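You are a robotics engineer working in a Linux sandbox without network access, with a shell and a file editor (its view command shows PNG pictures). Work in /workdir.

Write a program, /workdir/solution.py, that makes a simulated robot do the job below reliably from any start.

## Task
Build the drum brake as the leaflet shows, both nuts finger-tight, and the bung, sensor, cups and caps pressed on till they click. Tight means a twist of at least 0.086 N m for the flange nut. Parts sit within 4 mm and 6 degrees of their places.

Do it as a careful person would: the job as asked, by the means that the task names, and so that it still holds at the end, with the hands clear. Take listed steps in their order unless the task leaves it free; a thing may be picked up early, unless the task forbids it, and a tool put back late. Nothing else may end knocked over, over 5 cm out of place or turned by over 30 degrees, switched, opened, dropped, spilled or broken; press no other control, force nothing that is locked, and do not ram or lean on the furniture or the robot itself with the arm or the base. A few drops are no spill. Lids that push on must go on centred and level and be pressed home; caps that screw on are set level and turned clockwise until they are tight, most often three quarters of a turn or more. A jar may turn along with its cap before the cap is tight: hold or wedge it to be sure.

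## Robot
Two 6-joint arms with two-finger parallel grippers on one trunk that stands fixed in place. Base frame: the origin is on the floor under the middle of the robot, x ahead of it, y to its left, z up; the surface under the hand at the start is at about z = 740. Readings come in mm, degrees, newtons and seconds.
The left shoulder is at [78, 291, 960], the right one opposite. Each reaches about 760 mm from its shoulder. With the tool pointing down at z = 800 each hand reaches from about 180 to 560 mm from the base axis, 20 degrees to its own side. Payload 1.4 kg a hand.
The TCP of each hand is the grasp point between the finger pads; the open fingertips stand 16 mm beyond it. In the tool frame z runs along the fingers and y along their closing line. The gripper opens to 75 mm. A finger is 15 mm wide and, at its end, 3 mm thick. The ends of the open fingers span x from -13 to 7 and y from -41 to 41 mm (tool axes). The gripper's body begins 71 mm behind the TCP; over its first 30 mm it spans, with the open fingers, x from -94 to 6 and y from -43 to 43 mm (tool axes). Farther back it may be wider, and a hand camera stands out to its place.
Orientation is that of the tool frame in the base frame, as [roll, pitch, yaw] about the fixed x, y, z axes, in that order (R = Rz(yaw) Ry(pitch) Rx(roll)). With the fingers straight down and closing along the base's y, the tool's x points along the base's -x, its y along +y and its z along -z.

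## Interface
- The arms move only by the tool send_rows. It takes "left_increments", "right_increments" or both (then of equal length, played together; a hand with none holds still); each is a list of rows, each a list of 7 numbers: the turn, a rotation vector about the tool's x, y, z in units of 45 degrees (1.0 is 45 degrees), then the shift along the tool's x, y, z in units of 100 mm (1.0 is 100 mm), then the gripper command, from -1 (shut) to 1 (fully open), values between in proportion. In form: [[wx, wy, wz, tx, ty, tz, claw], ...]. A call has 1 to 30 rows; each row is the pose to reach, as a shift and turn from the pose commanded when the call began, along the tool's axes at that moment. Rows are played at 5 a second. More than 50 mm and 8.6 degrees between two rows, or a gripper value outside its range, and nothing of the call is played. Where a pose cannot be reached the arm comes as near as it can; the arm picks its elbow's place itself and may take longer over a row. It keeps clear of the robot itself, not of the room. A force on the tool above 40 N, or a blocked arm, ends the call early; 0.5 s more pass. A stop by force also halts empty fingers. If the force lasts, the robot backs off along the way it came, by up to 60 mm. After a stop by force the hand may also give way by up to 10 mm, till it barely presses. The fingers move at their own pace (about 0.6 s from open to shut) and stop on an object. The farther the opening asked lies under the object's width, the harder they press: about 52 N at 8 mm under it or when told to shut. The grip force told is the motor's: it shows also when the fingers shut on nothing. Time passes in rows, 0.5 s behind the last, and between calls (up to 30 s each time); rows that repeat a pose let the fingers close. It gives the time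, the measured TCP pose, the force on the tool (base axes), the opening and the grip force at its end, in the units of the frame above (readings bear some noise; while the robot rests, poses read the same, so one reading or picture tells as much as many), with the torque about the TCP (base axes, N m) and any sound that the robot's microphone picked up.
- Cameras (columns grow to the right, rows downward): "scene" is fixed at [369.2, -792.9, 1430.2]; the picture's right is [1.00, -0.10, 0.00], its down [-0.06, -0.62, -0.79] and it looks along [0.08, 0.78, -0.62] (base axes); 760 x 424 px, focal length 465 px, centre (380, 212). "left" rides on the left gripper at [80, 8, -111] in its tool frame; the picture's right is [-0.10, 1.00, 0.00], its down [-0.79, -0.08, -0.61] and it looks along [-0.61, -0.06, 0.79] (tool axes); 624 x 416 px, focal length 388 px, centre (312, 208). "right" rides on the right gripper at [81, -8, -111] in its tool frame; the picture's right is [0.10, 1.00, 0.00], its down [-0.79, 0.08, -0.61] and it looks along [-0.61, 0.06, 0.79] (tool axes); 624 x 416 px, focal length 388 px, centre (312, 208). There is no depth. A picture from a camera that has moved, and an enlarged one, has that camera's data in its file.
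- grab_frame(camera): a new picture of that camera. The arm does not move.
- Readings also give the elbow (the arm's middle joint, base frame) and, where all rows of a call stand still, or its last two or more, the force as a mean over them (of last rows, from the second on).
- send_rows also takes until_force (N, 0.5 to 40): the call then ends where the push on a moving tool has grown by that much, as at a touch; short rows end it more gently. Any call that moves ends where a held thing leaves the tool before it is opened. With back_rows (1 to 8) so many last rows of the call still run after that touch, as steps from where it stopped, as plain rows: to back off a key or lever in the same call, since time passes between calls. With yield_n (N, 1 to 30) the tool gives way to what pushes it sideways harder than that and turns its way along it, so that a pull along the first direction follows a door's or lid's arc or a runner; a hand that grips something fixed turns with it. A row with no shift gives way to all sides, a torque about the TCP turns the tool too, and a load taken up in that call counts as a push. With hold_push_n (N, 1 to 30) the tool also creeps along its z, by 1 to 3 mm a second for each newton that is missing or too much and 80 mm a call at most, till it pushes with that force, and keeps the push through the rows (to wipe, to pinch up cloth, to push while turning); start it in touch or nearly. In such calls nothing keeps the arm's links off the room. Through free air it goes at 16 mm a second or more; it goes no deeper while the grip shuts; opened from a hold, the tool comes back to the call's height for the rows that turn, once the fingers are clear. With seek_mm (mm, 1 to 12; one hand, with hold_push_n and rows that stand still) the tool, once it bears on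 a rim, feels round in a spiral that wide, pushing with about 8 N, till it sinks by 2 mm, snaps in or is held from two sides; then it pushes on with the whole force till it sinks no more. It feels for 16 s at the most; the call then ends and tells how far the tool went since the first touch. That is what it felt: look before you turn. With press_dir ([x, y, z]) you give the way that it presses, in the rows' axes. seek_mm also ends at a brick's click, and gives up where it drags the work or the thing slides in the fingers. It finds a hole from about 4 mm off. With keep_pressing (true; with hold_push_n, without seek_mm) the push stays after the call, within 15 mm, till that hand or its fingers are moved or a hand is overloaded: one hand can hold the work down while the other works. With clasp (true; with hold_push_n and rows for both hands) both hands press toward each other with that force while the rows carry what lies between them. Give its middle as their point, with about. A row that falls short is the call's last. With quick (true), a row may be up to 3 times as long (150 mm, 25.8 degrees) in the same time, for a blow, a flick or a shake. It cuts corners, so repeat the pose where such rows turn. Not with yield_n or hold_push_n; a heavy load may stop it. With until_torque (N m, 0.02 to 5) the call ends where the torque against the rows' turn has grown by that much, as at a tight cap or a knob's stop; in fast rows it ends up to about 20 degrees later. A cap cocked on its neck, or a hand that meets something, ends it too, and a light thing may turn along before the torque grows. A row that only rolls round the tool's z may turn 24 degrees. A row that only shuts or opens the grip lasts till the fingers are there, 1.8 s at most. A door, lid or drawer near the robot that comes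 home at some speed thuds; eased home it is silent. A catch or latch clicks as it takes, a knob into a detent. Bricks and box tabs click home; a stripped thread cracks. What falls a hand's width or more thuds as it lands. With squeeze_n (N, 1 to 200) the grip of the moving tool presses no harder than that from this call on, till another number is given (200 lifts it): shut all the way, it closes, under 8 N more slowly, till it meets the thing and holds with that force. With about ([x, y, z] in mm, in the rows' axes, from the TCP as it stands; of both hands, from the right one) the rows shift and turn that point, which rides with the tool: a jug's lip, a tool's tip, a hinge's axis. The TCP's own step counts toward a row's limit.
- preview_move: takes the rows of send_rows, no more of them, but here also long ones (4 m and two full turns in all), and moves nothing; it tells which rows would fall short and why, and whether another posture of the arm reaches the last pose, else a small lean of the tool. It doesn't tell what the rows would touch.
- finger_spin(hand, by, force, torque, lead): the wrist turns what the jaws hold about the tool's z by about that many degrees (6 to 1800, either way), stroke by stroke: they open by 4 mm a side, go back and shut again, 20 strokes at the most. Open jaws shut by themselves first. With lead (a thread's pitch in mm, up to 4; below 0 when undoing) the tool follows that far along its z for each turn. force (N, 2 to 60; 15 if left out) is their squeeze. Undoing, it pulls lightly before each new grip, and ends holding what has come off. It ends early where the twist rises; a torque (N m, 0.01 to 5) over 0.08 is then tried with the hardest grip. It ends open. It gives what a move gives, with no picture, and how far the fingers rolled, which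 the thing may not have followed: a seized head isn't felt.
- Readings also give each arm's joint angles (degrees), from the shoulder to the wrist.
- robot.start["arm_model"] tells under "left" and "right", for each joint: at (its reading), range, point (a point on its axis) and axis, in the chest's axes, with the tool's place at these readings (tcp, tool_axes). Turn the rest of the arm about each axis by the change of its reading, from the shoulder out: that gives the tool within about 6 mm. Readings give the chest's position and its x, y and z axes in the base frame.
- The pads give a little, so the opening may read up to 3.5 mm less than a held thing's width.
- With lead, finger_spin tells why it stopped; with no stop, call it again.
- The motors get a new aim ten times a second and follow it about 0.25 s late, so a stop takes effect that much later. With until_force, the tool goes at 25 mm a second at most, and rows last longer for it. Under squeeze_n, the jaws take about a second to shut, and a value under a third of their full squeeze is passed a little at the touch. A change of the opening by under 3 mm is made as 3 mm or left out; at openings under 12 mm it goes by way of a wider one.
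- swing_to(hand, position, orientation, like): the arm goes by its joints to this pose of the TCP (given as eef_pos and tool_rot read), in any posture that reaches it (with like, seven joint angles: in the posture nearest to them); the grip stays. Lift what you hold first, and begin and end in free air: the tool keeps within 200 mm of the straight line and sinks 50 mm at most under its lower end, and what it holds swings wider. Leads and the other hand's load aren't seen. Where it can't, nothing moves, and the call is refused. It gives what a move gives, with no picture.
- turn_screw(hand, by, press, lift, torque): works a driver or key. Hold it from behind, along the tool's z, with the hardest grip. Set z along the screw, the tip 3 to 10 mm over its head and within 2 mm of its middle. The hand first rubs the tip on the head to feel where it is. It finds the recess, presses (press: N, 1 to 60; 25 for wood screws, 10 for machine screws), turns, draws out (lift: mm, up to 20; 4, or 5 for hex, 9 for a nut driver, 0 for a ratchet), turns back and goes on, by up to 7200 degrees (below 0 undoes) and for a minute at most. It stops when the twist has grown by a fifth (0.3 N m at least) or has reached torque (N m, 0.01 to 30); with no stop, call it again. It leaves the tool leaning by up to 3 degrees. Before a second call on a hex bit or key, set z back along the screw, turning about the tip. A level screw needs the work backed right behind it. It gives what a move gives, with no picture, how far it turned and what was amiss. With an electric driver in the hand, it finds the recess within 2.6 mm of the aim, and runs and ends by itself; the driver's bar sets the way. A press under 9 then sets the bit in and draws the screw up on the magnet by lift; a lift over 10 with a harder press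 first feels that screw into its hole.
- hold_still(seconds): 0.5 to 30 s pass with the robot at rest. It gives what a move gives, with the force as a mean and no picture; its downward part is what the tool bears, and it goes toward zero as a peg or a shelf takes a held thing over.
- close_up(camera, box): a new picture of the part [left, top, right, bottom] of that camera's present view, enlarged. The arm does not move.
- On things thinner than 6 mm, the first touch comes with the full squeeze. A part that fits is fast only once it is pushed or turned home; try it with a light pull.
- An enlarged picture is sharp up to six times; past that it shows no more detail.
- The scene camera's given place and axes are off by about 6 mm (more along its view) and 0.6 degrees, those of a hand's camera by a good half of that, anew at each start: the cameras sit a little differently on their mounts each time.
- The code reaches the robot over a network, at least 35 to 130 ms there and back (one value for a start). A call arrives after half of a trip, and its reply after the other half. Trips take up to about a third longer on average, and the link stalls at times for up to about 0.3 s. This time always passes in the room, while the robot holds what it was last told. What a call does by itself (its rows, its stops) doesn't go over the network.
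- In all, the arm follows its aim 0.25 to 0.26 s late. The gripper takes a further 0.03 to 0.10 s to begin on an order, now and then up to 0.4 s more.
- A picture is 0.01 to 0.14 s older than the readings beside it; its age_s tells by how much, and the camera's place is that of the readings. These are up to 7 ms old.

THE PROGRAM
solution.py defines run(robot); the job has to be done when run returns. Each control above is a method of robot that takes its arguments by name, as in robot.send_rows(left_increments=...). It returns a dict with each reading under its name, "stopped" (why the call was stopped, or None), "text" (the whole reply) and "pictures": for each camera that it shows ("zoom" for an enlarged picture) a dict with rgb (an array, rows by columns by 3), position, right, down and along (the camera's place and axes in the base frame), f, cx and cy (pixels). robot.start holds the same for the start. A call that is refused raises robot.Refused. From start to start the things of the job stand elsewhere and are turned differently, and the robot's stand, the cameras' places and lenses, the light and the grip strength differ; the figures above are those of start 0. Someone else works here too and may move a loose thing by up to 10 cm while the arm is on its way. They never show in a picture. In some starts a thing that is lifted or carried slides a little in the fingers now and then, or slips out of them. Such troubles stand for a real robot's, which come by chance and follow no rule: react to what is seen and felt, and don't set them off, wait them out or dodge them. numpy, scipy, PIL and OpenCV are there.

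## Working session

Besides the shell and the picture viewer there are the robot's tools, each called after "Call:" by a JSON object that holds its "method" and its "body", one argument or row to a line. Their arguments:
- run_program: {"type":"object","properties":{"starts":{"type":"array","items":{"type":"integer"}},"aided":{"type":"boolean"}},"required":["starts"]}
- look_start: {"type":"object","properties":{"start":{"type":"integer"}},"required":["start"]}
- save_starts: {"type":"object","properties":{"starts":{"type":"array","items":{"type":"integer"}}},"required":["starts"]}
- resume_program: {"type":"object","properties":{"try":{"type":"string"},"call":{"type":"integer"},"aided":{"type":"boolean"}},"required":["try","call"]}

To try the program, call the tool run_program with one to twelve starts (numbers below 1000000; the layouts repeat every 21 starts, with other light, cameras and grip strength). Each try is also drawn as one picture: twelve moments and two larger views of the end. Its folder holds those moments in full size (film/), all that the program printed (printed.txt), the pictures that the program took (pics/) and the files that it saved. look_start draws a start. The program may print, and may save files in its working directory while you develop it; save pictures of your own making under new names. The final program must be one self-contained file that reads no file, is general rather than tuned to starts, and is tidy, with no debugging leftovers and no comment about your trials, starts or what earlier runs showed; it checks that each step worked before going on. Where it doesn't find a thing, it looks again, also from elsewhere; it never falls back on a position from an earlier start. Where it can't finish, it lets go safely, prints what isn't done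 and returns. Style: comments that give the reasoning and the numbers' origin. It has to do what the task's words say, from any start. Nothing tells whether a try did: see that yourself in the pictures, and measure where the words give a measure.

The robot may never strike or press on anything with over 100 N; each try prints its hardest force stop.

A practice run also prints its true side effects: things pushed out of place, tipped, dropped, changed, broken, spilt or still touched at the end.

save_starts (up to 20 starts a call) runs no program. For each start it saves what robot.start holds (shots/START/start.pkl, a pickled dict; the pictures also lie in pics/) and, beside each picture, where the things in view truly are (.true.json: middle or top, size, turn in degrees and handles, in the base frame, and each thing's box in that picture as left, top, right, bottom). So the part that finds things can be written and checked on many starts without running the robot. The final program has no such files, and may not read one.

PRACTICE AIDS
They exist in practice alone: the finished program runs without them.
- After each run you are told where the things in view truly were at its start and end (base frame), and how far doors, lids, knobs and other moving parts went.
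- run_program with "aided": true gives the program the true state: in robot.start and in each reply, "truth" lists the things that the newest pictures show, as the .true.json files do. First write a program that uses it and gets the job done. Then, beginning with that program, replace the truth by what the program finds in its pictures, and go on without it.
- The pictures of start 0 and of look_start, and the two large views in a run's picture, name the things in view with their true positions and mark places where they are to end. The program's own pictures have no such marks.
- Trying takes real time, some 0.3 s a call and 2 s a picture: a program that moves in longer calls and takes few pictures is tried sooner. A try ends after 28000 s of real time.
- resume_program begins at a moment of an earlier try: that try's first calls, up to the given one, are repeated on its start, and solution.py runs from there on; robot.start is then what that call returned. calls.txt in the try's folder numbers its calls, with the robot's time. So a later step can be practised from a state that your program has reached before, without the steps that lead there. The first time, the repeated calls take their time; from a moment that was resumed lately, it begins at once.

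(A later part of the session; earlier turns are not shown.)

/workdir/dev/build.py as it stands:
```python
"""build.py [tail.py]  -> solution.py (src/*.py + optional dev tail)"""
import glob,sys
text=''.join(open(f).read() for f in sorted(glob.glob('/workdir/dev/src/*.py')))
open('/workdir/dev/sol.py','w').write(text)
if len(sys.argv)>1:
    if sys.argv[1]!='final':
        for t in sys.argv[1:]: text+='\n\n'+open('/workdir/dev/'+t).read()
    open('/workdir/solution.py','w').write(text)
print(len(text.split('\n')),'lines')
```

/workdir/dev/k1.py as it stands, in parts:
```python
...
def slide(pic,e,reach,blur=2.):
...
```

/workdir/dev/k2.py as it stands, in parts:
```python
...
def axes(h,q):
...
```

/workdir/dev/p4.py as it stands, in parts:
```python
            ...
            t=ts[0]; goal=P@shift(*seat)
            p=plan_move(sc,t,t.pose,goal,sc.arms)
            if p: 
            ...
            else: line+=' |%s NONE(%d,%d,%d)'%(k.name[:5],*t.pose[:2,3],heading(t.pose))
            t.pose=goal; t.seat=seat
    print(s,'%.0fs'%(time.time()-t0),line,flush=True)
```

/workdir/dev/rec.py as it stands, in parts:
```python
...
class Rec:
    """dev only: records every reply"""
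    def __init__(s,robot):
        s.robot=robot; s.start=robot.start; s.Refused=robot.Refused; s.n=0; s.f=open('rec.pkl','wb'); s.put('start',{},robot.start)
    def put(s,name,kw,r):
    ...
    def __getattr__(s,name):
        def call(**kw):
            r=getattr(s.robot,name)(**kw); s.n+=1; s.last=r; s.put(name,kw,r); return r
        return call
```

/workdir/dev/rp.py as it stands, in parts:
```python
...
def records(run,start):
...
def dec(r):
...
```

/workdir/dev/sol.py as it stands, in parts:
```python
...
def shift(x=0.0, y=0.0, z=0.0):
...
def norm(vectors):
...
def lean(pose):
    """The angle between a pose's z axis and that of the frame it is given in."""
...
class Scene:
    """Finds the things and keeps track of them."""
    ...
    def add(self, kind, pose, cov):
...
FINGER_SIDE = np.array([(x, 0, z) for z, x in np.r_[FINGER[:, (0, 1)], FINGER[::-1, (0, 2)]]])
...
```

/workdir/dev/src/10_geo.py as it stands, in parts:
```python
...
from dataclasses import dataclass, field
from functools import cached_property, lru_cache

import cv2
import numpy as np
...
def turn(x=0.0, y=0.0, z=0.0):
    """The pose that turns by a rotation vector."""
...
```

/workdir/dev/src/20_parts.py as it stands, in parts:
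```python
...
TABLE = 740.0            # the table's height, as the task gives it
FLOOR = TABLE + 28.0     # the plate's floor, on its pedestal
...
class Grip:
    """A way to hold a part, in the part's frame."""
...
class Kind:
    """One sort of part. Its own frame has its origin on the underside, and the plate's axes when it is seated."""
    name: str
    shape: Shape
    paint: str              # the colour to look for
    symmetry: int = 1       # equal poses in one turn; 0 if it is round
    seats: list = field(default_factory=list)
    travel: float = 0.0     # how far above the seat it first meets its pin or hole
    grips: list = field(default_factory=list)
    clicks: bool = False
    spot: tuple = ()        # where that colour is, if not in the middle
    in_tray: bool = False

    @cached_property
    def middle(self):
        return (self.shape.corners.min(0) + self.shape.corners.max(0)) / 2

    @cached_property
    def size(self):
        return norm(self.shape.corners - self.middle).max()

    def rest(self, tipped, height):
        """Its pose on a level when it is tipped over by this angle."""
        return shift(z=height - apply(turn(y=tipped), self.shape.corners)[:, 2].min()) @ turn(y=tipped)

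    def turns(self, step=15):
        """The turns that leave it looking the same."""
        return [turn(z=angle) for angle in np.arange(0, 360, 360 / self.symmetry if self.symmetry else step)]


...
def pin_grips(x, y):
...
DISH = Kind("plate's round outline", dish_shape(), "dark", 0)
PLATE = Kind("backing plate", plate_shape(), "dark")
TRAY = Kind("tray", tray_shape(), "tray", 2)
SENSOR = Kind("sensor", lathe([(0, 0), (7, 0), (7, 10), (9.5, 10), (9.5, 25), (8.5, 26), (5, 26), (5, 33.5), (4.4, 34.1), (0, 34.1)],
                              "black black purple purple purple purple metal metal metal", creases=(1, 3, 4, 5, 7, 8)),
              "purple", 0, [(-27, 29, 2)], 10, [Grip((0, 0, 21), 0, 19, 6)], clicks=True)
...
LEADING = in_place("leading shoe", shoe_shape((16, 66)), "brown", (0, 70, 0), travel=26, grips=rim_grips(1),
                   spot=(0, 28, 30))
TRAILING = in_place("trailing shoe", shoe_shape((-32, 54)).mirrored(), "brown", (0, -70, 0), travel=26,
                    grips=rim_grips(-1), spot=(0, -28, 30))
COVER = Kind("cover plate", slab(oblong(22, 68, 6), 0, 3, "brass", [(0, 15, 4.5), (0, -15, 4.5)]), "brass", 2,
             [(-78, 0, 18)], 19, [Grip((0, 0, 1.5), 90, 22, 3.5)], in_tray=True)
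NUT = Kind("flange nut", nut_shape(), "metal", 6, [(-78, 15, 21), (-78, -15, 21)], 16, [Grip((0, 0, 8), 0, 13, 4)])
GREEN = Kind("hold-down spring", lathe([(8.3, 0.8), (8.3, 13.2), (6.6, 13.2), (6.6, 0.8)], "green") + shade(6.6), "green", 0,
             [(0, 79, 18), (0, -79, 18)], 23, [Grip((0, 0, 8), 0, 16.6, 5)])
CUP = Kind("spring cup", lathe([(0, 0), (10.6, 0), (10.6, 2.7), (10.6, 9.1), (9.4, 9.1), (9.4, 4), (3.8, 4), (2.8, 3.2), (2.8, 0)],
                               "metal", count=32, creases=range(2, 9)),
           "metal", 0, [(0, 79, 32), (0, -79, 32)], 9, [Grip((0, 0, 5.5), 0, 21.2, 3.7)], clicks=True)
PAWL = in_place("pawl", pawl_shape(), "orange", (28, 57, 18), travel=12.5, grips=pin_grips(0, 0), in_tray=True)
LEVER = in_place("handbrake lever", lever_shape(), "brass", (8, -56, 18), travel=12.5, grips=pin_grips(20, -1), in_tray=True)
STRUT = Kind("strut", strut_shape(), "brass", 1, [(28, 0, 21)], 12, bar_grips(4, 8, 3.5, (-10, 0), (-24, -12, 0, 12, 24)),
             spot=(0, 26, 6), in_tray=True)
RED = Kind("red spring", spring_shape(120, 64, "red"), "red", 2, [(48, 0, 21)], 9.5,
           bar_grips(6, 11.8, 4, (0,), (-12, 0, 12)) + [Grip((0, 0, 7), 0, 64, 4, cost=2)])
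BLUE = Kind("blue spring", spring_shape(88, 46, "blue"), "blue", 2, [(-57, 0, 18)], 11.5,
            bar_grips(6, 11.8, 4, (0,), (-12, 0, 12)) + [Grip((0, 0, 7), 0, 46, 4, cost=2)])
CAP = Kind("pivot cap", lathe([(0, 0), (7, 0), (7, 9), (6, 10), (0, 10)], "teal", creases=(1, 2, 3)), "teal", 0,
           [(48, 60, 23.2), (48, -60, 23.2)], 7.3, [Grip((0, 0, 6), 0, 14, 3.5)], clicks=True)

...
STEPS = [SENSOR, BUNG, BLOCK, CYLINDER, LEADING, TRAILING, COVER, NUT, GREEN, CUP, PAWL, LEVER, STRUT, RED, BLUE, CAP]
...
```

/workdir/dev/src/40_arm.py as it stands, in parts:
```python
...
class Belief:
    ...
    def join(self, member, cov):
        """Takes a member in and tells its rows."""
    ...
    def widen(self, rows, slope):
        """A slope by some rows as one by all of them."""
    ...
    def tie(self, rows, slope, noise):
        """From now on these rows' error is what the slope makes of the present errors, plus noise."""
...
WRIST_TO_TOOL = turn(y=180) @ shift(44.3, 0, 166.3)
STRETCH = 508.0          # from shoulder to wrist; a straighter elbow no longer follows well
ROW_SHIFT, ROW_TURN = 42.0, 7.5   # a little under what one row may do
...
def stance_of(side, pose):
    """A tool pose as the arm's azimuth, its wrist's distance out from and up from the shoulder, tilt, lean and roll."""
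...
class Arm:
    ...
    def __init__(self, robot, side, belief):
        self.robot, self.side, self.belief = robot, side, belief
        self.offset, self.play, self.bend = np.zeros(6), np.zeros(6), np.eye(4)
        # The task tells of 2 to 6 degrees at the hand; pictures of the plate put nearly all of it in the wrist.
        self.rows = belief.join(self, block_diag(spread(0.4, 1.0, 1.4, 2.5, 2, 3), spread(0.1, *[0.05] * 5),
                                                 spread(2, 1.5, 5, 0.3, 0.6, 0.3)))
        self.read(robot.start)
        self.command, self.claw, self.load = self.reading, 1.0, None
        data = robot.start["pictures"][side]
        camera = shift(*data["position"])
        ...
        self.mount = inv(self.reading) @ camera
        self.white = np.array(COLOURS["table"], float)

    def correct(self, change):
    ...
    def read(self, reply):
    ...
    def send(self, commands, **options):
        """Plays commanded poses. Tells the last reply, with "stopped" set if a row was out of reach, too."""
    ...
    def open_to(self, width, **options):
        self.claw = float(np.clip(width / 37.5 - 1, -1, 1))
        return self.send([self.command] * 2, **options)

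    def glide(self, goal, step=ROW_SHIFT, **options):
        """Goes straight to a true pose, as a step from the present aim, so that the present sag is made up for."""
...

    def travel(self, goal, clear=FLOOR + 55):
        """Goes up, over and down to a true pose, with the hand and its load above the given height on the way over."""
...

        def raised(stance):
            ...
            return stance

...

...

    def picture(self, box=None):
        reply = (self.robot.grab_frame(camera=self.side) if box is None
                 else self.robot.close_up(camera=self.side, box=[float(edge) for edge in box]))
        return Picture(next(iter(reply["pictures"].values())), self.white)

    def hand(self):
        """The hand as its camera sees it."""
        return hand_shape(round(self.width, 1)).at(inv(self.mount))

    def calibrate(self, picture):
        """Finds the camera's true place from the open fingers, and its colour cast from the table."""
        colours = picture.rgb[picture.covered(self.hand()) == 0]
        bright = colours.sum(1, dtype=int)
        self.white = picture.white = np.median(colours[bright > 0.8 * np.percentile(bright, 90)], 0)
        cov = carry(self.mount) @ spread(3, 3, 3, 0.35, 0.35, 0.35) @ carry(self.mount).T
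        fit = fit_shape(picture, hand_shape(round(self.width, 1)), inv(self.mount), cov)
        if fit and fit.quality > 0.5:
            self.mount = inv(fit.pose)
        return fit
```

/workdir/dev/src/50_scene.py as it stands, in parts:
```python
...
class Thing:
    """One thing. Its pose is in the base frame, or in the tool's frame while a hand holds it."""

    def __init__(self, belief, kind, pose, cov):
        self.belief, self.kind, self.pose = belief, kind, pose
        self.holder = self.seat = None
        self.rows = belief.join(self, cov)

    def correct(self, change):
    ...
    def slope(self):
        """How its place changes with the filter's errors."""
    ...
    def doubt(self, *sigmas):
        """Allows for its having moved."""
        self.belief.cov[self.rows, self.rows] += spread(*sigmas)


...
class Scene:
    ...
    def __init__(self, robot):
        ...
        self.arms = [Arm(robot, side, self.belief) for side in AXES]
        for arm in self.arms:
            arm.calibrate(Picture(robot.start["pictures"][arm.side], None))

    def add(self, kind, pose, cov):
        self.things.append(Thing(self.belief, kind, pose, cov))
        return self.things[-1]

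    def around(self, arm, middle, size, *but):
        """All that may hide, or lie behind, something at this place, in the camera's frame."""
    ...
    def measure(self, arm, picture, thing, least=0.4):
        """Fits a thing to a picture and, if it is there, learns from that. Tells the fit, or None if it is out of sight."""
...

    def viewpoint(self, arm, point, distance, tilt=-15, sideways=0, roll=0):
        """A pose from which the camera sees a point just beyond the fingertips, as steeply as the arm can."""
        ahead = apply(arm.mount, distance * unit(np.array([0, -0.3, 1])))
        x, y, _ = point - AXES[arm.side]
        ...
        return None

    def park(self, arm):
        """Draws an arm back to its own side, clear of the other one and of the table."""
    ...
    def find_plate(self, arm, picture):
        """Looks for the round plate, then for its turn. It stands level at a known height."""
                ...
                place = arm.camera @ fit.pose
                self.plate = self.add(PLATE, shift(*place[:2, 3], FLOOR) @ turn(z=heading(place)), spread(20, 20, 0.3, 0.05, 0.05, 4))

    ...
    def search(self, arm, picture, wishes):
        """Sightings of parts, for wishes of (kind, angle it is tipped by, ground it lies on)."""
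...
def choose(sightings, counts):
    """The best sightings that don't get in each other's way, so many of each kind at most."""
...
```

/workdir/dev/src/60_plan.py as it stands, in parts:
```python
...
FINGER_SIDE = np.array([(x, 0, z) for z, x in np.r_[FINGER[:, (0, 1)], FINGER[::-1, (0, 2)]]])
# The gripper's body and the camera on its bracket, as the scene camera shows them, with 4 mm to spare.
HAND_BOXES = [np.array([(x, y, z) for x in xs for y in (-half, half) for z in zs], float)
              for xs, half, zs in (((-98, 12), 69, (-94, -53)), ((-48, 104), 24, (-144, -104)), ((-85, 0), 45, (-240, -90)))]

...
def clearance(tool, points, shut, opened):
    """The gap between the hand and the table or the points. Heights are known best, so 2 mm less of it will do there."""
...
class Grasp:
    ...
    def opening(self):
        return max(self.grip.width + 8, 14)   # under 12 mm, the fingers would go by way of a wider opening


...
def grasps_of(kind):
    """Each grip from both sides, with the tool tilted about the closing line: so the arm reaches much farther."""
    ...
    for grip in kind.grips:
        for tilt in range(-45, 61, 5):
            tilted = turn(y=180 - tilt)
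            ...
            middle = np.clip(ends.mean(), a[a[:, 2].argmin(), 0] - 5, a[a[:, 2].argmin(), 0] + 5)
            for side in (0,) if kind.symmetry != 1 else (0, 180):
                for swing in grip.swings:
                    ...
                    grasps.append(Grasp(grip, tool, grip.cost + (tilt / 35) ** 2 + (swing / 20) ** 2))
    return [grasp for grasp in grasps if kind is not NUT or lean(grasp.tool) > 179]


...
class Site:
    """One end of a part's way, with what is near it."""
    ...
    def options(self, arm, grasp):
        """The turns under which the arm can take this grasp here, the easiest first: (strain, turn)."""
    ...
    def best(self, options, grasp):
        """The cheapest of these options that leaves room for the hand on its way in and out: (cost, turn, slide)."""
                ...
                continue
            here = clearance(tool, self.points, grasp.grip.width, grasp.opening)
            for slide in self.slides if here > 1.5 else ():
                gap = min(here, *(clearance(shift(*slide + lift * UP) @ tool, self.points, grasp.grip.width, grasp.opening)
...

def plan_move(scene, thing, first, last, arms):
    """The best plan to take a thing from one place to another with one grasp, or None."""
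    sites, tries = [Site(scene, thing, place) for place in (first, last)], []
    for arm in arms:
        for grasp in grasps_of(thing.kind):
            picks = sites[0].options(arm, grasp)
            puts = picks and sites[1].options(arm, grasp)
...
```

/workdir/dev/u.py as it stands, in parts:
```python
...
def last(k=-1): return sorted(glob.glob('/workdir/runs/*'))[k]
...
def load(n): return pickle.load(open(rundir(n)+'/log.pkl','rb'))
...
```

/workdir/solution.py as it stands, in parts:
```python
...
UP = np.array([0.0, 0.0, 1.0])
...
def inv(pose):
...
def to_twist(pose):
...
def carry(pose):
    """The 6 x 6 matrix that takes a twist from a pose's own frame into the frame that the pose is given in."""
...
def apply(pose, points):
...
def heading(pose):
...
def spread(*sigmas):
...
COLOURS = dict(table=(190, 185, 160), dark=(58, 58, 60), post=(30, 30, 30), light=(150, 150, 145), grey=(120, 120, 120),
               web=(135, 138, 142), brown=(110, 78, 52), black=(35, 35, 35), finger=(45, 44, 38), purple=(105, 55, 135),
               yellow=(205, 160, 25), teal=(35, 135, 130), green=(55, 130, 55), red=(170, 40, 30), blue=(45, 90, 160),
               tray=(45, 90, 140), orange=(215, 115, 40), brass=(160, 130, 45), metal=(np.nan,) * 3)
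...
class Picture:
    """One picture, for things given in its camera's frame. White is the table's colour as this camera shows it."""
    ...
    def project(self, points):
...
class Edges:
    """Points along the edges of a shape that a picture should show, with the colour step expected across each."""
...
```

```bash
cd /workdir/dev; python3 - <<'E'
p='src/60_plan.py'; s=open(p).read()
s=s.replace("range(-45, 61, 5)","range(-44, 61, 4)")
s=s.replace("    return [grasp for grasp in grasps if kind is not NUT or lean(grasp.tool) > 179]","    return grasps")
s=s.replace("here = clearance(tool, self.points, grasp.grip.width, grasp.opening)","here = clearance(tool, self.points, grasp.grip.width + 2, grasp.opening)")
s=s.replace("self.points, grasp.grip.width, grasp.opening)\n","self.points, grasp.grip.width + 2, grasp.opening)\n")
s=s.replace('''def plan_move(scene, thing, first, last, arms):
    """The best plan to take a thing from one place to another with one grasp, or None."""''','''def plan_move(scene, thing, first, last, upright=False):
    """The best plan to take a thing from one place to another with one grasp, or None. The tool may have to be upright."""''')
s=s.replace("    for arm in arms:\n        for grasp in grasps_of(thing.kind):\n","    for arm in scene.arms:\n        for grasp in grasps_of(thing.kind):\n            if upright and lean(grasp.tool) < 179:\n                continue\n")
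s=s.replace("((-48, 104), 24, (-144, -104))","((-48, 101), 22, (-144, -107))").replace("with 4 mm to spare","with a little to spare")
open(p,'w').write(s)
p='src/20_parts.py'; s=open(p).read()
s=s.replace("    in_tray: bool = False\n","    in_tray: bool = False\n    drop: float = 0.0       # how far above the seat it is let go\n",1)
s=s.replace("23, [Grip((0, 0, 8), 0, 16.6, 5)])","23, [Grip((0, 0, 8), 0, 16.6, 5)], drop=9)")
s=s.replace("Grip((0, 0, 7), 0, 64, 4, cost=2)","Grip((-2.5, 0, 7), 0, 64, 4, cost=2)").replace("Grip((0, 0, 7), 0, 46, 4, cost=2)","Grip((-2.5, 0, 7), 0, 46, 4, cost=2)")
open(p,'w').write(s)
p='src/40_arm.py'; s=open(p).read()
s=s.replace("STRETCH = 508.0 ","STRETCH = 511.0 "); open(p,'w').write(s)
p='p4.py'; s=open(p).read()
s=s.replace("p=plan_move(sc,t,t.pose,goal,sc.arms)","goal=goal@shift(z=k.drop); p=plan_move(sc,t,t.pose,goal,k is NUT); goal=P@shift(*seat) if not p else goal").replace("t.pose=goal; t.seat=seat","t.pose=P@shift(*seat); t.seat=seat").replace("if p: \n","if p and p.cost<4.2 and k not in(COVER,GREEN): pass\n            elif p:\n"); open(p,'w').write(s)
E
python3 build.py; (OMP_NUM_THREADS=1 timeout 560 python3 p4.py 0 1 2  > /tmp/o1 2>&1 &  OMP_NUM_THREADS=1 timeout 560 python3 p4.py 6 7 10 >/tmp/o2 2>&1; wait); cat /tmp/o1 /tmp/o2 | cut -c1-700
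cat > t.py <<'E'
from d1 import *
K={k.name:k for k in STEPS+[TRAY]}
ch,P=pickle.load(open('/tmp/d7_0.pkl','rb'))
class Rb: start=dec(records(11,0)[0][2])
sc=Scene(Rb); sc.plate=sc.add(PLATE,P,np.eye(6))
for n,p,a in ch: sc.add(K[n],p,np.eye(6))
t=[t for t in sc.things if t.kind is SENSOR][0]; print(P[:3,3],t.pose[:3,3],norm((P-t.pose)[:2,3]))
S=Site(sc,t,t.pose); print(len(S.slides))
for g in grasps_of(SENSOR)[11::2]:
    o=S.options(sc.arms[0],g); print(round(180-lean(g.tool)),len(o),max([clearance(t.pose@tu@g.tool,S.points,21,27) for _,tu in o],default=0),S.best(o,g)[0])
E
python3 t.py
```

```text
1232 lines
0 19s  |senso NONE(422,41,0) |wheel l 5.8 t23 r69>107 |cover l 6.2 t20 r-93>-57 |flang NONE(434,89,29) |hold- r 3.0 t44 r-4>16 |hold- r 1.5 t28 r6>46 |handb l 4.6 t44 r10>-40 |red s r 4.5 t48 r-1>-28
1 16s  |cover l 4.4 t8 r73>-54 |hold- r 2.9 t44 r-5>15 |hold- r 1.4 t28 r-5>46 |red s r 7.3 t52 r0>-27 |blue  r 4.4 t40 r-10>-37
2 17s  |cover l 5.6 t20 r-81>-55 |hold- l 1.4 t28 r3>-54 |hold- r 1.3 t28 r-3>46 |red s r 4.9 t44 r27>-29
6 13s  |bung missing |wheel l 4.2 t23 r-66>107 |cover l 7.4 t20 r-109>-56 |hold- r 3.2 t48 r-2>15 |hold- r 1.7 t32 r-7>46 |red s r 5.9 t52 r-26>-26
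7 15s  |wheel l 4.2 t23 r-70>108 |cover l 9.6 t40 r-72>-58 |flang r 6.0 t0 r68>-94 |hold- r 2.6 t44 r-3>15 |hold- r 1.2 t24 r-6>46 |red s r 4.3 t44 r-9>-29
10 14s  |senso r 6.2 t56 r111>3 |cover l 9.7 t16 r101>-55 |hold- l 1.7 t32 r-6>-54 |hold- r 1.2 t24 r6>45 |red s r 4.4 t44 r-9>-30
[542.18  34.3  768.06] [422.8   41.23 740.  ] 119.58775081855745
4
0 16 -3.479872040337993 inf
8 15 -3.315591132853619 inf
16 14 -2.9935860980275937 inf
24 14 -2.865737281368899 inf
32 14 -2.4688651799151877 inf
40 13 -1.751885355085797 inf
48 12 -1.831959397697302 inf
56 12 -2.0297956731326785 inf
```

```bash
cd /workdir/dev; python3 - <<'E'
p='src/60_plan.py'; s=open(p).read()
a=s.index("            for side in (0,) if"); b=s.index("    return grasps")
s=s[:a]+'''            # A tilted finger may also stop short of the part's middle, to stay clear of what is behind it.
            for side, swing, short in product((0, 180) if kind.symmetry == 1 else (0,), grip.swings, (0, 4) if tilt > 30 else (0,)):
                tool = (shift(*grip.point) @ turn(z=grip.yaw + side) @ turn(x=swing)
                        @ shift(-middle - short, 0, -height) @ tilted)
                grasps.append(Grasp(grip, tool, grip.cost + (tilt / 35) ** 2 + (swing / 20) ** 2 + short / 2))
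'''+s[b:]
s=s.replace("return max(self.grip.width + 8, 14)  ","return min(max(self.grip.width + 8, 14), 75)  ")
open(p,'w').write(s)
p='src/20_parts.py'; s=open(p).read()
s=s.replace("Grip((-2.5, 0, 7)","Grip((0, 0, 7)")
s=s.replace("[Grip((0, 0, 1.5), 90, 22, 3.5)], in_tray=True)","[Grip((0, 0, 1.5), 90, 22, 4), Grip((0, 0, 1.5), 0, 68, 4, cost=1)], in_tray=True, drop=3.5)")
s=s.replace("    drop: float = 0.0 ","    pegs: tuple = ()        # the points of the plate's frame where it goes onto pins of other parts\n    drop: float = 0.0 ")
open(p,'w').write(s)
p='src/10_geo.py'; s=open(p).read()
s=s.replace("from functools import cached_property, lru_cache\n","from functools import cached_property, lru_cache\nfrom itertools import product\n"); open(p,'w').write(s)
E
python3 build.py; (OMP_NUM_THREADS=1 timeout 560 python3 p4.py 0 1 2  > /tmp/o1 2>&1 &  OMP_NUM_THREADS=1 timeout 560 python3 p4.py 6 7 10 >/tmp/o2 2>&1; wait); cat /tmp/o1 /tmp/o2 | cut -c1-700; tail -20 ../runs/011_start0/calls.txt | cut -c1-200; python3 - <<'E'
from rp import *
R=records(11,0)
for n,k,r in R[-3:]: print(n,{a:(b if a not in('pictures','truth','text') else '..') for a,b in r.items()}); 
print(R[-1][2]['text'][:1500])
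print([ (p['rgb'].shape,p['f'],p['cx'],p['cy']) for n,k,r in R if n=='close_up' for p in dec(r)['pictures'].values()][:2])
E
```

```text
1235 lines
0 20s  |senso l 7.1 t40 r35>-2 slide7 |wheel l 5.8 t23 r69>107 |cover l 3.3 t12 r-1>31 |flang NONE(434,89,29) |hold- r 3.0 t44 r-4>16 |hold- r 1.5 t28 r6>46 |handb l 4.6 t44 r10>-40 |red s r 4.6 t48 r-1>-27
1 16s  |cover l 2.5 t4 r72>-53 |hold- r 2.9 t44 r-5>15 |hold- r 1.4 t28 r-5>46 |red s r 9.1 t52 r0>-27 |blue  r 4.4 t44 r-9>-36
2 19s  |cover l 3.4 t12 r9>33 |hold- l 1.4 t28 r3>-54 |hold- r 1.3 t28 r-3>46 |red s r 4.9 t44 r27>-29
6 16s  |bung missing |wheel l 4.2 t23 r-66>107 |cover l 6.9 t20 r-109>-56 |hold- r 3.2 t48 r-2>15 |hold- r 1.7 t32 r-7>46 |red s r 6.0 t52 r-26>-26
7 15s  |wheel l 4.2 t23 r-70>108 |cover l 2.9 t8 r22>32 |flang r 6.0 t0 r68>-94 |hold- r 2.6 t44 r-3>15 |hold- r 1.2 t24 r-6>46 |red s r 4.4 t44 r-9>-29
10 15s  |senso r 6.2 t56 r111>3 |cover l 8.8 t32 r109>-58 |hold- l 1.7 t32 r-6>-54 |hold- r 1.2 t24 r6>45 |red s r 4.4 t44 r-9>-30
52 61.8 s grab_frame
53 61.9 s close_up
54 62.0 s close_up
55 63.7 s send_rows
56 63.8 s grab_frame
57 63.9 s close_up
58 63.9 s close_up
59 65.7 s send_rows
60 65.8 s grab_frame
61 66.0 s close_up
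62 66.1 s close_up
63 67.8 s send_rows
64 67.9 s grab_frame
65 68.0 s close_up
66 68.0 s close_up
67 69.8 s send_rows
68 69.8 s grab_frame
69 69.9 s close_up
70 70.0 s close_up
71 75.5 s send_rows
close_up {'stopped': None, 'text': '..', '1.89 times; it has an f, cx and cy of its own': '', 'truth': '..', 'pictures': '..'}
close_up {'stopped': None, 'text': '..', '1.89 times; it has an f, cx and cy of its own': '', 'truth': '..', 'pictures': '..'}
send_rows {'stopped': None, 'text': '..', 'time_s': 75.5, 'left_eef_pos': [290.9, 374.8, 929.9], 'left_tool_rot': [179.9, 0.4, -161.7], 'left_force': [0.5, 0.6, -0.5], 'left_mean force': [0.29, -0.08, -0.22], 'left_ft_torque': [-0.02, -0.04, 0.02], 'left_width': 74.9, 'left_grasp_force': 0.0, 'left_joint angles': [-17.9, 4.0, 0.0, 111.8, 63.8, 90.1, 0.3], 'left_elbow': [97.1, 312.0, 1223.2], 'right_eef_pos': [291.3, -375.4, 929.9], 'right_tool_rot': [180.0, 0.0, 161.8], 'right_force': [0.8, -0.4, 0.4], 'right_mean force': [1.06, -0.15, -0.14], 'right_ft_torque': [0.0, 0.0, 0.0], 'right_width': 74.9, 'right_grasp_force': 0.0, 'right_joint angles': [-18.1, 4.5, 0.0, 111.4, 64.1, 90.0, 0.1], 'right_elbow': [98.7, -312.9, 1222.9], "right joints allow a turn about the tool's z of": [120.0, -120.0], 'chest position': [0.1, 0.0, 960.0], 'chest axes': [[1.0, 0.0, 0.0], [0.0, 1.0, 0.0], [0.0, 0.0, 1.0]], 'truth': '..', 'pictures': '..'}
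time_s: 75.5
left_eef_pos: [290.9, 374.8, 929.9]
left_tool_rot: [179.9, 0.4, -161.7]
left_force: [0.5, 0.6, -0.5]
left_mean force: [0.29, -0.08, -0.22]
left_ft_torque: [-0.02, -0.04, 0.02]
left_width: 74.9
left_grasp_force: 0.0
left_joint angles: [-17.9, 4.0, 0.0, 111.8, 63.8, 90.1, 0.3]
left_elbow: [97.1, 312.0, 1223.2]
right_eef_pos: [291.3, -375.4, 929.9]
right_tool_rot: [180.0, 0.0, 161.8]
right_force: [0.8, -0.4, 0.4]
right_mean force: [1.06, -0.15, -0.14]
right_ft_torque: [0.0, 0.0, 0.0]
right_width: 74.9
right_grasp_force: 0.0
right_joint angles: [-18.1, 4.5, 0.0, 111.4, 64.1, 90.0, 0.1]
right_elbow: [98.7, -312.9, 1222.9]
right joints allow a turn about the tool's z of: [120.0, -120.0]
chest position: [0.1, 0.0, 960.0]
chest axes: [[1.0, 0.0, 0.0], [0.0, 1.0, 0.0], [0.0, 0.0, 1.0]]
[((416, 624, 3), 734.5, 590.0, 393.3), ((416, 624, 3), 734.5, 34.0, 393.3)]
```

```bash
cd /workdir/dev; python3 - <<'E'
p='src/20_parts.py'; s=open(p).read()
s=s.replace("    pegs: tuple = ()        # the points of the plate's frame where it goes onto pins of other parts","    pegs: tuple = ()        # the pins of other parts that it goes onto: their kind, and x and y in the plate's frame")
s=s.replace("grips=pin_grips(0, 0), in_tray=True)","grips=pin_grips(0, 0), in_tray=True,\n                pegs=((LEADING, 48, 60), (LEADING, 16, 66)))")
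s=s.replace("grips=pin_grips(20, -1), in_tray=True)","grips=pin_grips(20, -1), in_tray=True,\n                 pegs=((TRAILING, 48, -60), (TRAILING, -32, -54)))")
s=s.replace("spot=(0, 26, 6), in_tray=True)","spot=(0, 26, 6), in_tray=True, pegs=((PAWL, 28, 57), (LEVER, 28, -57)))")
s=s.replace("[Grip((0, 0, 7), 0, 64, 4, cost=2)])","[Grip((0, 0, 7), 0, 64, 4, cost=2)],\n           pegs=((LEADING, 48, 60), (TRAILING, 48, -60)))")
s=s.replace("[Grip((0, 0, 7), 0, 46, 4, cost=2)])","[Grip((0, 0, 7), 0, 46, 4, cost=2)],\n            pegs=((LEADING, -57, 44), (TRAILING, -57, -44)))")
s=s.replace("[Grip((0, 0, 6), 0, 14, 3.5)], clicks=True)","[Grip((0, 0, 6), 0, 14, 3.5)], clicks=True, pegs=RED.pegs)")
open(p,'w').write(s)

p='src/40_arm.py'; s=open(p).read()
s=s.replace('''        self.white = np.array(COLOURS["table"], float)
''','''        self.calibrate(Picture(data, None))
''')
s=s.replace('''        self.white = picture.white = np.median(colours[bright > 0.8 * np.percentile(bright, 90)], 0)
''','''        self.white = picture.white = np.median(colours[bright > 0.8 * np.percentile(bright, 90)], 0)
        self.lens = picture
''')
s=s.replace('''            self.mount = inv(fit.pose)
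        return fit
''','''            self.mount = inv(fit.pose)
''')
s=s.replace('''        return self.send([self.command] * 2, **options)
''','''        return self.send([self.command], **options)
''')
s=s.replace('''    def travel(self, goal,''','''    def settle(self, goal, within=0.4):
        """Nudges the tool to a true pose: the joints' friction leaves it a millimetre or two off after any one move."""
        for _ in range(6):
            aim = goal.copy()
            if norm(to_twist(inv(self.tool) @ goal)[3:]) < 0.6:
                aim[:3, :3] = self.tool[:3, :3]
                if norm(goal[:3, 3] - self.tool[:3, 3]) < within:
                    break
            self.glide(aim)

    def travel(self, goal,''')
a=s.index("    def picture(self, box=None):"); b=s.index("    def hand(self):")
s=s[:a]+'''    def picture(self, box=None):
        reply = (self.robot.grab_frame(camera=self.side) if box is None
                 else self.robot.close_up(camera=self.side, box=[float(edge) for edge in box]))
        return Picture(next(iter(reply["pictures"].values())), self.white)

    def picture_of(self, points):
        """A picture that is enlarged round these points, but not beyond the detail that the shapes are true to."""
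        pixels, size = self.lens.project(apply(inv(self.camera), points)), self.lens.size
        low, high = np.clip(pixels.min(0) - 20, 0, size), np.clip(pixels.max(0) + 20, 0, size)
        half = size / 2 * max(((high - low) / size).max(), 0.4)
        middle = np.clip((low + high) / 2, half, size - half)
        return self.picture([*middle - half, *middle + half] if half[0] < 0.4 * size[0] else None)

'''+s[b:]
open(p,'w').write(s)

p='src/50_scene.py'; s=open(p).read()
s=s.replace('''        for arm in self.arms:
            arm.calibrate(Picture(robot.start["pictures"][arm.side], None))
''','')
s=s.replace('''    def __init__(self, belief, kind, pose, cov):
        self.belief, self.kind, self.pose = belief, kind, pose
        self.holder = self.seat = None
        self.rows = belief.join(self, cov)
''','''    def __init__(self, belief, kind):
        self.belief, self.kind, self.pose = belief, kind, np.eye(4)
        self.holder = self.seat = None
        self.rows = belief.join(self, np.eye(6))

    def restart(self, pose, *sigmas):
        """Forgets what was known. The sigmas are along and about the axes that the pose is given in."""
        self.pose, rot = pose, block_diag(pose[:3, :3], pose[:3, :3])
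        self.belief.tie(self.rows, np.zeros((6, len(self.belief.cov))), rot.T @ spread(*sigmas) @ rot)
''')
s=s.replace('''        """Allows for its having moved."""
        self.belief.cov[self.rows, self.rows] += spread(*sigmas)''','''        """Allows for its having moved, along and about its own axes."""
        self.belief.cov[self.rows, self.rows] += spread(*sigmas)''')
s=s.replace('''    def add(self, kind, pose, cov):
        self.things.append(Thing(self.belief, kind, pose, cov))
        return self.things[-1]
''','''    def add(self, kind, pose, *sigmas):
        self.things.append(Thing(self.belief, kind))
        self.things[-1].restart(pose, *sigmas)
        return self.things[-1]
''')
s=s.replace("turn(z=heading(place)), spread(20, 20, 0.3, 0.05, 0.05, 4))","turn(z=heading(place)), 20, 20, 0.3, 0.05, 0.05, 4)")
s=s.replace("def viewpoint(self, arm, point, distance, tilt=-15, sideways=0, roll=0):","def viewpoint(self, arm, point, distance, tilt=-15, sideways=0, roll=0, beyond=0.3):").replace("np.array([0, -0.3, 1])","np.array([0, -beyond, 1])")
s=s.replace('''    def viewpoint(self''','''    def look(self, arm, things, points=None):
        """Measures things in one picture, which is enlarged round the points, if there are any."""
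        picture = arm.picture() if points is None else arm.picture_of(points)
        return [self.measure(arm, picture, thing) for thing in things]

    def viewpoint(self''')
open(p,'w').write(s)
E
cat > src/70_job.py <<'E'


# ---------------------------------------------------------------- the job

def wish(kind):
    return kind, 0, "tray" if kind.in_tray else "table"


class Job:
    def __init__(self, robot):
        self.robot, self.scene = robot, Scene(robot)
        self.arm = self.scene.arms[1]

    def use(self, arm):
        """Only one arm works at a time."""
        if arm is not self.arm:
            self.scene.park(self.arm)
        self.arm = arm

    def survey(self):
        scene, sightings = self.scene, []
        counts = {kind: len(kind.seats) or 1 for kind in STEPS + [TRAY]}
        for arm, side in zip(scene.arms, (1, -1)):
            self.use(arm)
            # The plate from three sides tells the arm's errors.
            for distance, tilt, sideways, roll in ((330, 0, 0, 0), (270, -10, 0, 50), (270, 15, 15, -40)):
                middle = scene.plate.pose[:3, 3] if scene.plate else np.array([520, 20, FLOOR])
                arm.travel(scene.viewpoint(arm, middle, distance, tilt, side * sideways, side * roll, 0.17))
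                picture = arm.picture()
                if not scene.plate:
                    scene.find_plate(arm, picture)
                if scene.plate:
                    scene.measure(arm, picture, scene.plate)
            for x, y in ((380, 40), (345, 250), (430, 250), (515, 250), (600, 250)):
                arm.travel(scene.viewpoint(arm, np.array([x, 20 + side * y, TABLE]), 290))
                picture = arm.picture()
                scene.measure(arm, picture, scene.plate)
                sure = [one.kind for one in choose(sightings, counts) if one.score > 0.68]
                kinds = [kind for kind in counts if sure.count(kind) < counts[kind]]
                sightings += scene.search(arm, picture, [wish(kind) for kind in kinds if kind not in (NUT, CUP)]
                                          + [(SENSOR, 90, "table")] * (SENSOR in kinds))
                faint = [wish(kind) for kind in kinds if kind in (NUT, GREEN, CUP)]
                for box in ([0, 0, 330, 220], [294, 0, 624, 220]) if faint else ():
                    sightings += scene.search(arm, arm.picture(box), faint)
        for one in choose(sightings, counts):
            scene.add(one.kind, one.place, 4, 4, 0.3, 0.2, 0.2, 3)

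    def carriers(self, kind, seat):
        """The seated parts whose pins it goes onto, each with its pin's place in the plate's frame."""
        return [(thing, np.array([x, y, seat[2] + kind.travel])) for carrier, x, y in kind.pegs
                for thing in self.scene.things if thing.kind is carrier and norm(np.subtract((x, y), seat[:2])) < kind.size]

    def seat_of(self, kind, seat):
        """Where a part belongs: as in the leaflet, but following the pins that it goes onto."""
        plate, pose = self.scene.plate.pose, shift(*seat)
        pins = [(pin, apply(inv(plate) @ thing.pose, pin - thing.seat)) for thing, pin in self.carriers(kind, seat)]
        if pins:
            drawn, found = (np.array(points) * (1, 1, 0) for points in zip(*pins))
            yaw = np.degrees(np.angle(complex(*(found[-1] - found[0])[:2]) * complex(*(drawn[-1] - drawn[0])[:2]).conjugate()))
            pose = shift(*found.mean(0)) @ turn(z=yaw) @ shift(*-drawn.mean(0)) @ pose
        return plate @ pose

    def pick(self, thing, plan):
        scene, arm, grasp = self.scene, plan.arm, plan.grasp

        def goal(lift, slide=1):
            return shift(*plan.slide * slide + lift * UP) @ thing.pose @ plan.first @ grasp.tool

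        def corners():
            return apply(thing.place, thing.kind.shape.corners)

        self.use(arm)
        arm.claw = min((grasp.opening + 6) / 37.5 - 1, 1)
        arm.travel(goal(55))
        fit, = scene.look(arm, [thing], corners())
        if not fit or fit.quality < 0.5:
            return False
        arm.claw = grasp.opening / 37.5 - 1
        above = corners()[:, 2].max() + 4 - apply(goal(0), FINGER_SIDE)[:, 2].min()
        arm.glide(goal(above))
        scene.look(arm, [thing], corners())
        arm.settle(goal(above), 0.8)
        arm.glide(goal(1), 10)
        if plan.slide.any():
            arm.glide(goal(0.5, 0), 10)
        arm.settle(goal(0, 0), 0.8)
        arm.open_to(0)
        if not -4.5 < arm.width - grasp.grip.width < 2:
            arm.open_to(grasp.opening)
            arm.glide(goal(1))
            return False
        # The fingers have pushed it into line; along them it is where it was seen.
        point = grasp.grip.point
        held = apply(inv(arm.tool) @ thing.pose @ plan.first, point) * (1, 0, 1)
        thing.restart(shift(*held - apply(inv(grasp.tool), point)) @ inv(grasp.tool), 1, 0.3, 1, 0.7, 1, 0.7)
        thing.holder, arm.load = arm, thing
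        start = arm.tool
        if plan.slide.any():
            arm.glide(shift(*plan.slide + 2 * UP) @ start, 10)
        arm.glide(shift(*plan.slide + 40 * UP) @ start, 20)
        fit, = scene.look(arm, [thing], corners())
        return bool(fit and fit.quality > 0.45)

    def release(self, thing, plan):
        arm, place = plan.arm, thing.place
        self.scene.belief.tie(thing.rows, thing.slope(), spread(0.5, 0.5, 1.5, 1, 1, 1))
        thing.pose, thing.holder, arm.load = shift(z=-thing.kind.drop) @ place, None, None
        arm.open_to(plan.grasp.opening)
        arm.glide(shift(z=45) @ arm.tool, 15)

    def put(self, thing, plan, seat):
        scene, arm, kind = self.scene, plan.arm, thing.kind
        carriers = list(dict.fromkeys(thing for thing, _ in self.carriers(kind, seat)))

        def goal(lift):
            return shift(z=lift) @ self.seat_of(kind, seat) @ plan.last @ inv(thing.pose)

        def corners():
            return np.concatenate([apply(place, kind.shape.corners) for place in (thing.place, self.seat_of(kind, seat))])

        def height():
            return apply(inv(self.seat_of(kind, seat)), thing.middle)[2] - kind.middle[2]

        arm.travel(goal(kind.travel + 14))
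        scene.look(arm, [scene.plate, *carriers, thing])
        arm.settle(goal(kind.travel + 3), 0.8)
        for _ in range(3):
            scene.look(arm, [scene.plate, *carriers, thing], corners())
            if norm((goal(0) - arm.tool)[:2, 3]) < 0.45:
                break
            arm.settle(goal(kind.travel + 3))
        arm.glide(goal(max(kind.travel - 6, kind.drop - 1)), 3)
        if height() > kind.travel - 2.5:
            down = (-UP @ arm.command[:3, :3]).tolist()
            arm.send([arm.command] * 3, hold_push_n=6, seek_mm=3, press_dir=down)
        arm.glide(goal(kind.drop - 1), 5)
        if kind.clicks:
            arm.send([arm.command] * 12, hold_push_n=30, press_dir=(-UP @ arm.command[:3, :3]).tolist())
        scene.look(arm, [scene.plate, thing], corners())
        self.release(thing, plan)
        scene.look(arm, [scene.plate, thing], corners())
        thing.pose = thing.pose @ inv(plan.last)
        thing.belief.tie(thing.rows, thing.belief.widen(thing.rows, carry(plan.last)), np.zeros((6, 6)))
        thing.seat = seat
        return True

    def fit_part(self, kind, seat):
        for thing in [thing for thing in self.scene.things if thing.kind is kind and not thing.seat]:
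            plan = plan_move(self.scene, thing, thing.pose, shift(z=kind.drop) @ self.seat_of(kind, seat), kind is NUT)
            if plan and self.pick(thing, plan):
                return self.put(thing, plan, seat)
        return False
E
cat > dv.py <<'E'
# ---- dev tail: logging, overlays, checkpoints
import os as _os, io as _io, sys as _sys
np.set_printoptions(suppress=True,precision=1,linewidth=220,floatmode='fixed')
_log=open('log.txt','w')
def L(*a): print(*a,file=_log,flush=True)
_KINDS={k.name:k for k in STEPS+[TRAY,PLATE,DISH]}
class _P(_pk.Pickler):
    def persistent_id(s,o):
        if isinstance(o,Kind): return 'K'+o.name
        if isinstance(o,Rec): return 'R'
class _U(_pk.Unpickler):
    def persistent_load(s,i): return _G['robot'] if i=='R' else _KINDS[i[1:]]
    def find_class(s,m,n): return globals()[n] if n in ('Job','Scene','Arm','Thing','Belief','Picture','Plan','Grasp','Grip','Sighting') else super().find_class(m,n)
_G={}
_sys.modules.setdefault(__name__,type(_sys)(__name__)).__dict__.update({k:v for k,v in globals().items() if isinstance(v,type)})
def ckpt(job,step):
    for a in job.scene.arms: a.lens.layers={}
    with open('ck_%03d.pkl'%_G['robot'].n,'wb') as f: _P(f).dump((job,step))
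    L('#### ckpt call',_G['robot'].n,'step',step,'t',_G['robot'].t,'cpu %.0f'%_time.process_time())
def _wrap(cls,name,after=None,before=None):
    f=getattr(cls,name)
    def g(s,*a,**k):
        b=before(s,*a,**k) if before else None
        r=f(s,*a,**k)
        if after: after(s,r,b,*a,**k)
        return r
    setattr(cls,name,g)
def _meas(s,fit,b,arm,pic,thing,*a,**k):
    d=to_twist(inv(b[0])@inv(arm.camera)@thing.place); d[:3]=thing.place[:3,:3]@d[:3]
    L('    see',thing.kind.name[:10],'none' if not fit else 'q%.2f n%d'%(fit.quality,fit.length),'moved',d)
    if not hasattr(pic,'img'): pic.img=(255*(pic.rgb/255.)**.7).astype(np.uint8); pic.num=_G['robot'].n
    if fit:
        for x,y in np.round(Edges(pic,thing.kind.shape,fit.pose,b[1],350).pixels).astype(int): pic.img[y,x]=(0,255,255) if thing.kind is PLATE else (255,0,255)
    cv2.imwrite('o_%04d.jpg'%pic.num,pic.img[...,::-1],[1,92])
_wrap(Scene,'measure',_meas,lambda s,arm,pic,thing,*a,**k:(inv(arm.camera)@thing.place,s.around(arm,thing.middle,thing.kind.size,thing)))
def _sent(s,r,b,*a,**k):
    extra=[l for l in r['text'].split('\n') if not l.startswith(('left','right','chest','time_s','truth')) and l.strip()]
    _G['last']='f%s w%.1f'%(s.force,s.width)+(' STOP '+str(r['stopped']) if r['stopped'] else '')+(' '+str({x:y for x,y in k.items() if x!='press_dir'}) if k else '')+(' TEXT '+' | '.join(extra)[:300] if extra else '')
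    if not _G.get('in'): L(_G['robot'].n,' send',s.side[0],s.tool[:3,3],_G['last'])
_wrap(Arm,'send',_sent)
def _in(s,*a,**k): _G['in']=1; return s.tool
def _went(name):
    def after(s,r,b,goal,*a,**k):
        _G['in']=0; L(_G['robot'].n,'',name,s.side[0],'by',goal[:3,3]-b[:3,3],'miss',s.tool[:3,3]-goal[:3,3],'%.1f'%norm(to_twist(inv(goal)@s.tool)[3:]),'lag',s.command[:3,3]-s.reading[:3,3],_G['last'])
    return after
_wrap(Arm,'glide',_went('glide'),_in); _wrap(Arm,'travel',_went('travel'),_in)
_pm=plan_move
def plan_move(scene,thing,first,last,*a,**k):
    p=_pm(scene,thing,first,last,*a,**k)
    L('plan',thing.kind.name,first[:3,3],'%.0f'%heading(first),'NONE' if not p else '%s cost %.1f lean %.0f w%.0f slide %.0f'%(p.arm.side,p.cost,180-lean(p.grasp.tool),p.grasp.grip.width,norm(p.slide)),'' if not p else (stance_of(p.arm.side,first@p.first@p.grasp.tool)[3:],stance_of(p.arm.side,last@p.last@p.grasp.tool)[3:]))
    return p
def status(job):
    for t in job.scene.things:
        if t.seat: L('  seated',t.kind.name,to_twist(inv(job.scene.plate.pose@shift(*t.seat))@t.pose))
def run(robot):
    robot=_G['robot']=Rec(robot)
    if RESUME:
        job,first=_U(open(RESUME,'rb')).load(); robot.n=int(RESUME.split('_')[-1][:-4]); job.robot=robot
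    else:
        job,first=Job(robot),0; job.survey()
        for t in job.scene.things: L(t.kind.name,t.middle,'%.0f %.0f'%(heading(t.pose),lean(t.pose)))
    todo=[(k,s) for k in STEPS for s in k.seats]
    for i in range(first,LAST):
        ckpt(job,i); L('=====',i,todo[i][0].name)
        try: ok=job.fit_part(*todo[i])
        except Exception:
            import traceback; L(traceback.format_exc()); print(traceback.format_exc()[-600:]); break
        t=[t for t in job.scene.things if t.seat==todo[i][1] and t.kind is todo[i][0]]
        L('=====',ok,[to_twist(inv(job.scene.plate.pose@shift(*x.seat))@x.pose) for x in t])
        if not ok: print('failed',i,todo[i][0].name); break
    else: ckpt(job,LAST)
E
cat > mk.sh <<'E'
#!/bin/bash
# mk.sh LAST [RESUME_FILE]
cd /workdir/dev; echo "LAST=$1; RESUME='$2'" > opt.py; python3 build.py rec.py opt.py dv.py $3; python3 -m pyflakes ../solution.py 2>/dev/null | head
E
chmod +x mk.sh; sed -i 's/s.n+=1; s.last=r;/s.n+=1; s.last=r; s.t=r.get("time_s",s.t);/; s/s.n=0; s.f/s.n=0; s.t=0; s.f/' rec.py; ./mk.sh 4
```

```text
1509 lines
```

Call:
{"method": "run_program", "body": {
  "starts": [1,4],
  "aided": true
}}

```text
start 1: the program crashed; ended at 98 s after 54 calls; force stops 0; side effects: none; picture: runs/012_start1/film.png
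truly, at the start (base frame, mm): wheel cylinder middle [398.0, 240.0, 757.0], turned -89.0 degrees; anchor block middle [471.0, 382.0, 749.0], turned -110.0 degrees; anchor cover plate middle [540.0, 403.0, 754.0], turned -92.0 degrees; leading brake shoe middle [524.0, 176.0, 756.0], turned -84.0 degrees; green hold-down spring middle [559.0, -255.0, 747.0], turned -66.0 degrees; trailing brake shoe middle [510.0, -89.0, 756.0], turned -107.0 degrees; green hold-down spring middle [615.0, -249.0, 747.0], turned -63.0 degrees; handbrake lever middle [689.0, 399.0, 760.0], turned -2.0 degrees; adjuster pawl middle [655.0, 402.0, 760.0], turned -2.0 degrees; adjuster strut middle [592.0, 401.0, 757.0], turned -92.0 degrees; red return spring middle [757.0, -275.0, 746.0], turned -87.0 degrees; blue return spring middle [689.0, -283.0, 746.0], turned -99.0 degrees; spring cup middle [443.0, -276.0, 744.0], turned -62.0 degrees; teal pivot cap middle [465.0, -218.0, 745.0], turned -80.0 degrees; flange nut middle [344.0, 105.0, 746.0], turned -68.0 degrees; spring cup middle [545.0, -330.0, 744.0], turned -73.0 degrees
truly, at the end (base frame, mm): wheel cylinder middle [398.0, 240.0, 757.0], turned -89.0 degrees; anchor block middle [471.0, 382.0, 749.0], turned -110.0 degrees; anchor cover plate middle [540.0, 403.0, 754.0], turned -92.0 degrees; leading brake shoe middle [524.0, 176.0, 756.0], turned -84.0 degrees; green hold-down spring middle [559.0, -255.0, 747.0], turned -66.0 degrees; trailing brake shoe middle [510.0, -89.0, 756.0], turned -107.0 degrees; green hold-down spring middle [615.0, -249.0, 747.0], turned -63.0 degrees; handbrake lever middle [689.0, 399.0, 760.0], turned -2.0 degrees; adjuster pawl middle [655.0, 402.0, 760.0], turned -2.0 degrees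; adjuster strut middle [592.0, 401.0, 757.0], turned -92.0 degrees; red return spring middle [757.0, -275.0, 746.0], turned -87.0 degrees; blue return spring middle [689.0, -283.0, 746.0], turned -99.0 degrees; spring cup middle [443.0, -276.0, 744.0], turned -62.0 degrees; teal pivot cap middle [465.0, -218.0, 745.0], turned -80.0 degrees; flange nut middle [344.0, 105.0, 746.0], turned -68.0 degrees; spring cup middle [545.0, -330.0, 744.0], turned -73.0 degrees
Traceback (most recent call last):
  File "solution.py", line 1501, in run
    ckpt(job,i); L('=====',i,todo[i][0].name)
    ~~~~^^^^^^^
  File "solution.py", line 1455, in ckpt
    with open('ck_%03d.pkl'%_G['robot'].n,'wb') as f: _P(f).dump((job,step))
                                                      ~~~~~~~~~~^^^^^^^^^^^^
_pickle.PicklingError: Can't pickle <class '<run_path>.Job'>: import of module '<run_path>' failed

start 4: the program crashed; ended at 104 s after 54 calls; force stops 0; side effects: none; picture: runs/012_start4/film.png
truly, at the start (base frame, mm): wheel cylinder middle [387.0, 199.0, 757.0], turned -107.0 degrees; anchor block middle [419.0, 331.0, 749.0], turned -88.0 degrees; anchor cover plate middle [515.0, 376.0, 754.0], turned -62.0 degrees; leading brake shoe middle [628.0, 167.0, 756.0], turned -114.0 degrees; green hold-down spring middle [491.0, -264.0, 747.0], turned -97.0 degrees; trailing brake shoe middle [593.0, -117.0, 756.0], turned -76.0 degrees; green hold-down spring middle [391.0, -294.0, 747.0], turned -107.0 degrees; handbrake lever middle [645.0, 448.0, 760.0], turned 28.0 degrees; adjuster pawl middle [615.0, 433.0, 760.0], turned 28.0 degrees; adjuster strut middle [560.0, 401.0, 757.0], turned -62.0 degrees; red return spring middle [602.0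, -263.0, 746.0], turned -92.0 degrees; blue return spring middle [662.0, -248.0, 746.0], turned -117.0 degrees; spring cup middle [562.0, -314.0, 744.0], turned -80.0 degrees; teal pivot cap middle [428.0, -132.0, 745.0], turned -96.0 degrees; flange nut middle [396.0, 39.0, 746.0], turned -98.0 degrees; spring cup middle [428.0, -201.0, 744.0], turned -82.0 degrees
truly, at the end (base frame, mm): wheel cylinder middle [387.0, 199.0, 757.0], turned -107.0 degrees; anchor block middle [419.0, 331.0, 749.0], turned -88.0 degrees; anchor cover plate middle [515.0, 376.0, 754.0], turned -62.0 degrees; leading brake shoe middle [628.0, 167.0, 756.0], turned -114.0 degrees; green hold-down spring middle [491.0, -264.0, 747.0], turned -97.0 degrees; trailing brake shoe middle [593.0, -117.0, 756.0], turned -76.0 degrees; green hold-down spring middle [391.0, -294.0, 747.0], turned -107.0 degrees; handbrake lever middle [645.0, 448.0, 760.0], turned 28.0 degrees; adjuster pawl middle [615.0, 433.0, 760.0], turned 28.0 degrees; adjuster strut middle [560.0, 401.0, 757.0], turned -62.0 degrees; red return spring middle [602.0, -263.0, 746.0], turned -92.0 degrees; blue return spring middle [662.0, -248.0, 746.0], turned -117.0 degrees; spring cup middle [562.0, -314.0, 744.0], turned -80.0 degrees; teal pivot cap middle [428.0, -132.0, 745.0], turned -96.0 degrees; spring cup middle [428.0, -201.0, 744.0], turned -82.0 degrees; teal pivot cap middle [337.0, -183.0, 745.0], turned -83.0 degrees
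Traceback (most recent call last):
  File "solution.py", line 1501, in run
    ckpt(job,i); L('=====',i,todo[i][0].name)
    ~~~~^^^^^^^
  File "solution.py", line 1455, in ckpt
    with open('ck_%03d.pkl'%_G['robot'].n,'wb') as f: _P(f).dump((job,step))
                                                      ~~~~~~~~~~^^^^^^^^^^^^
_pickle.PicklingError: Can't pickle <class '<run_path>.Job'>: import of module '<run_path>' failed
```

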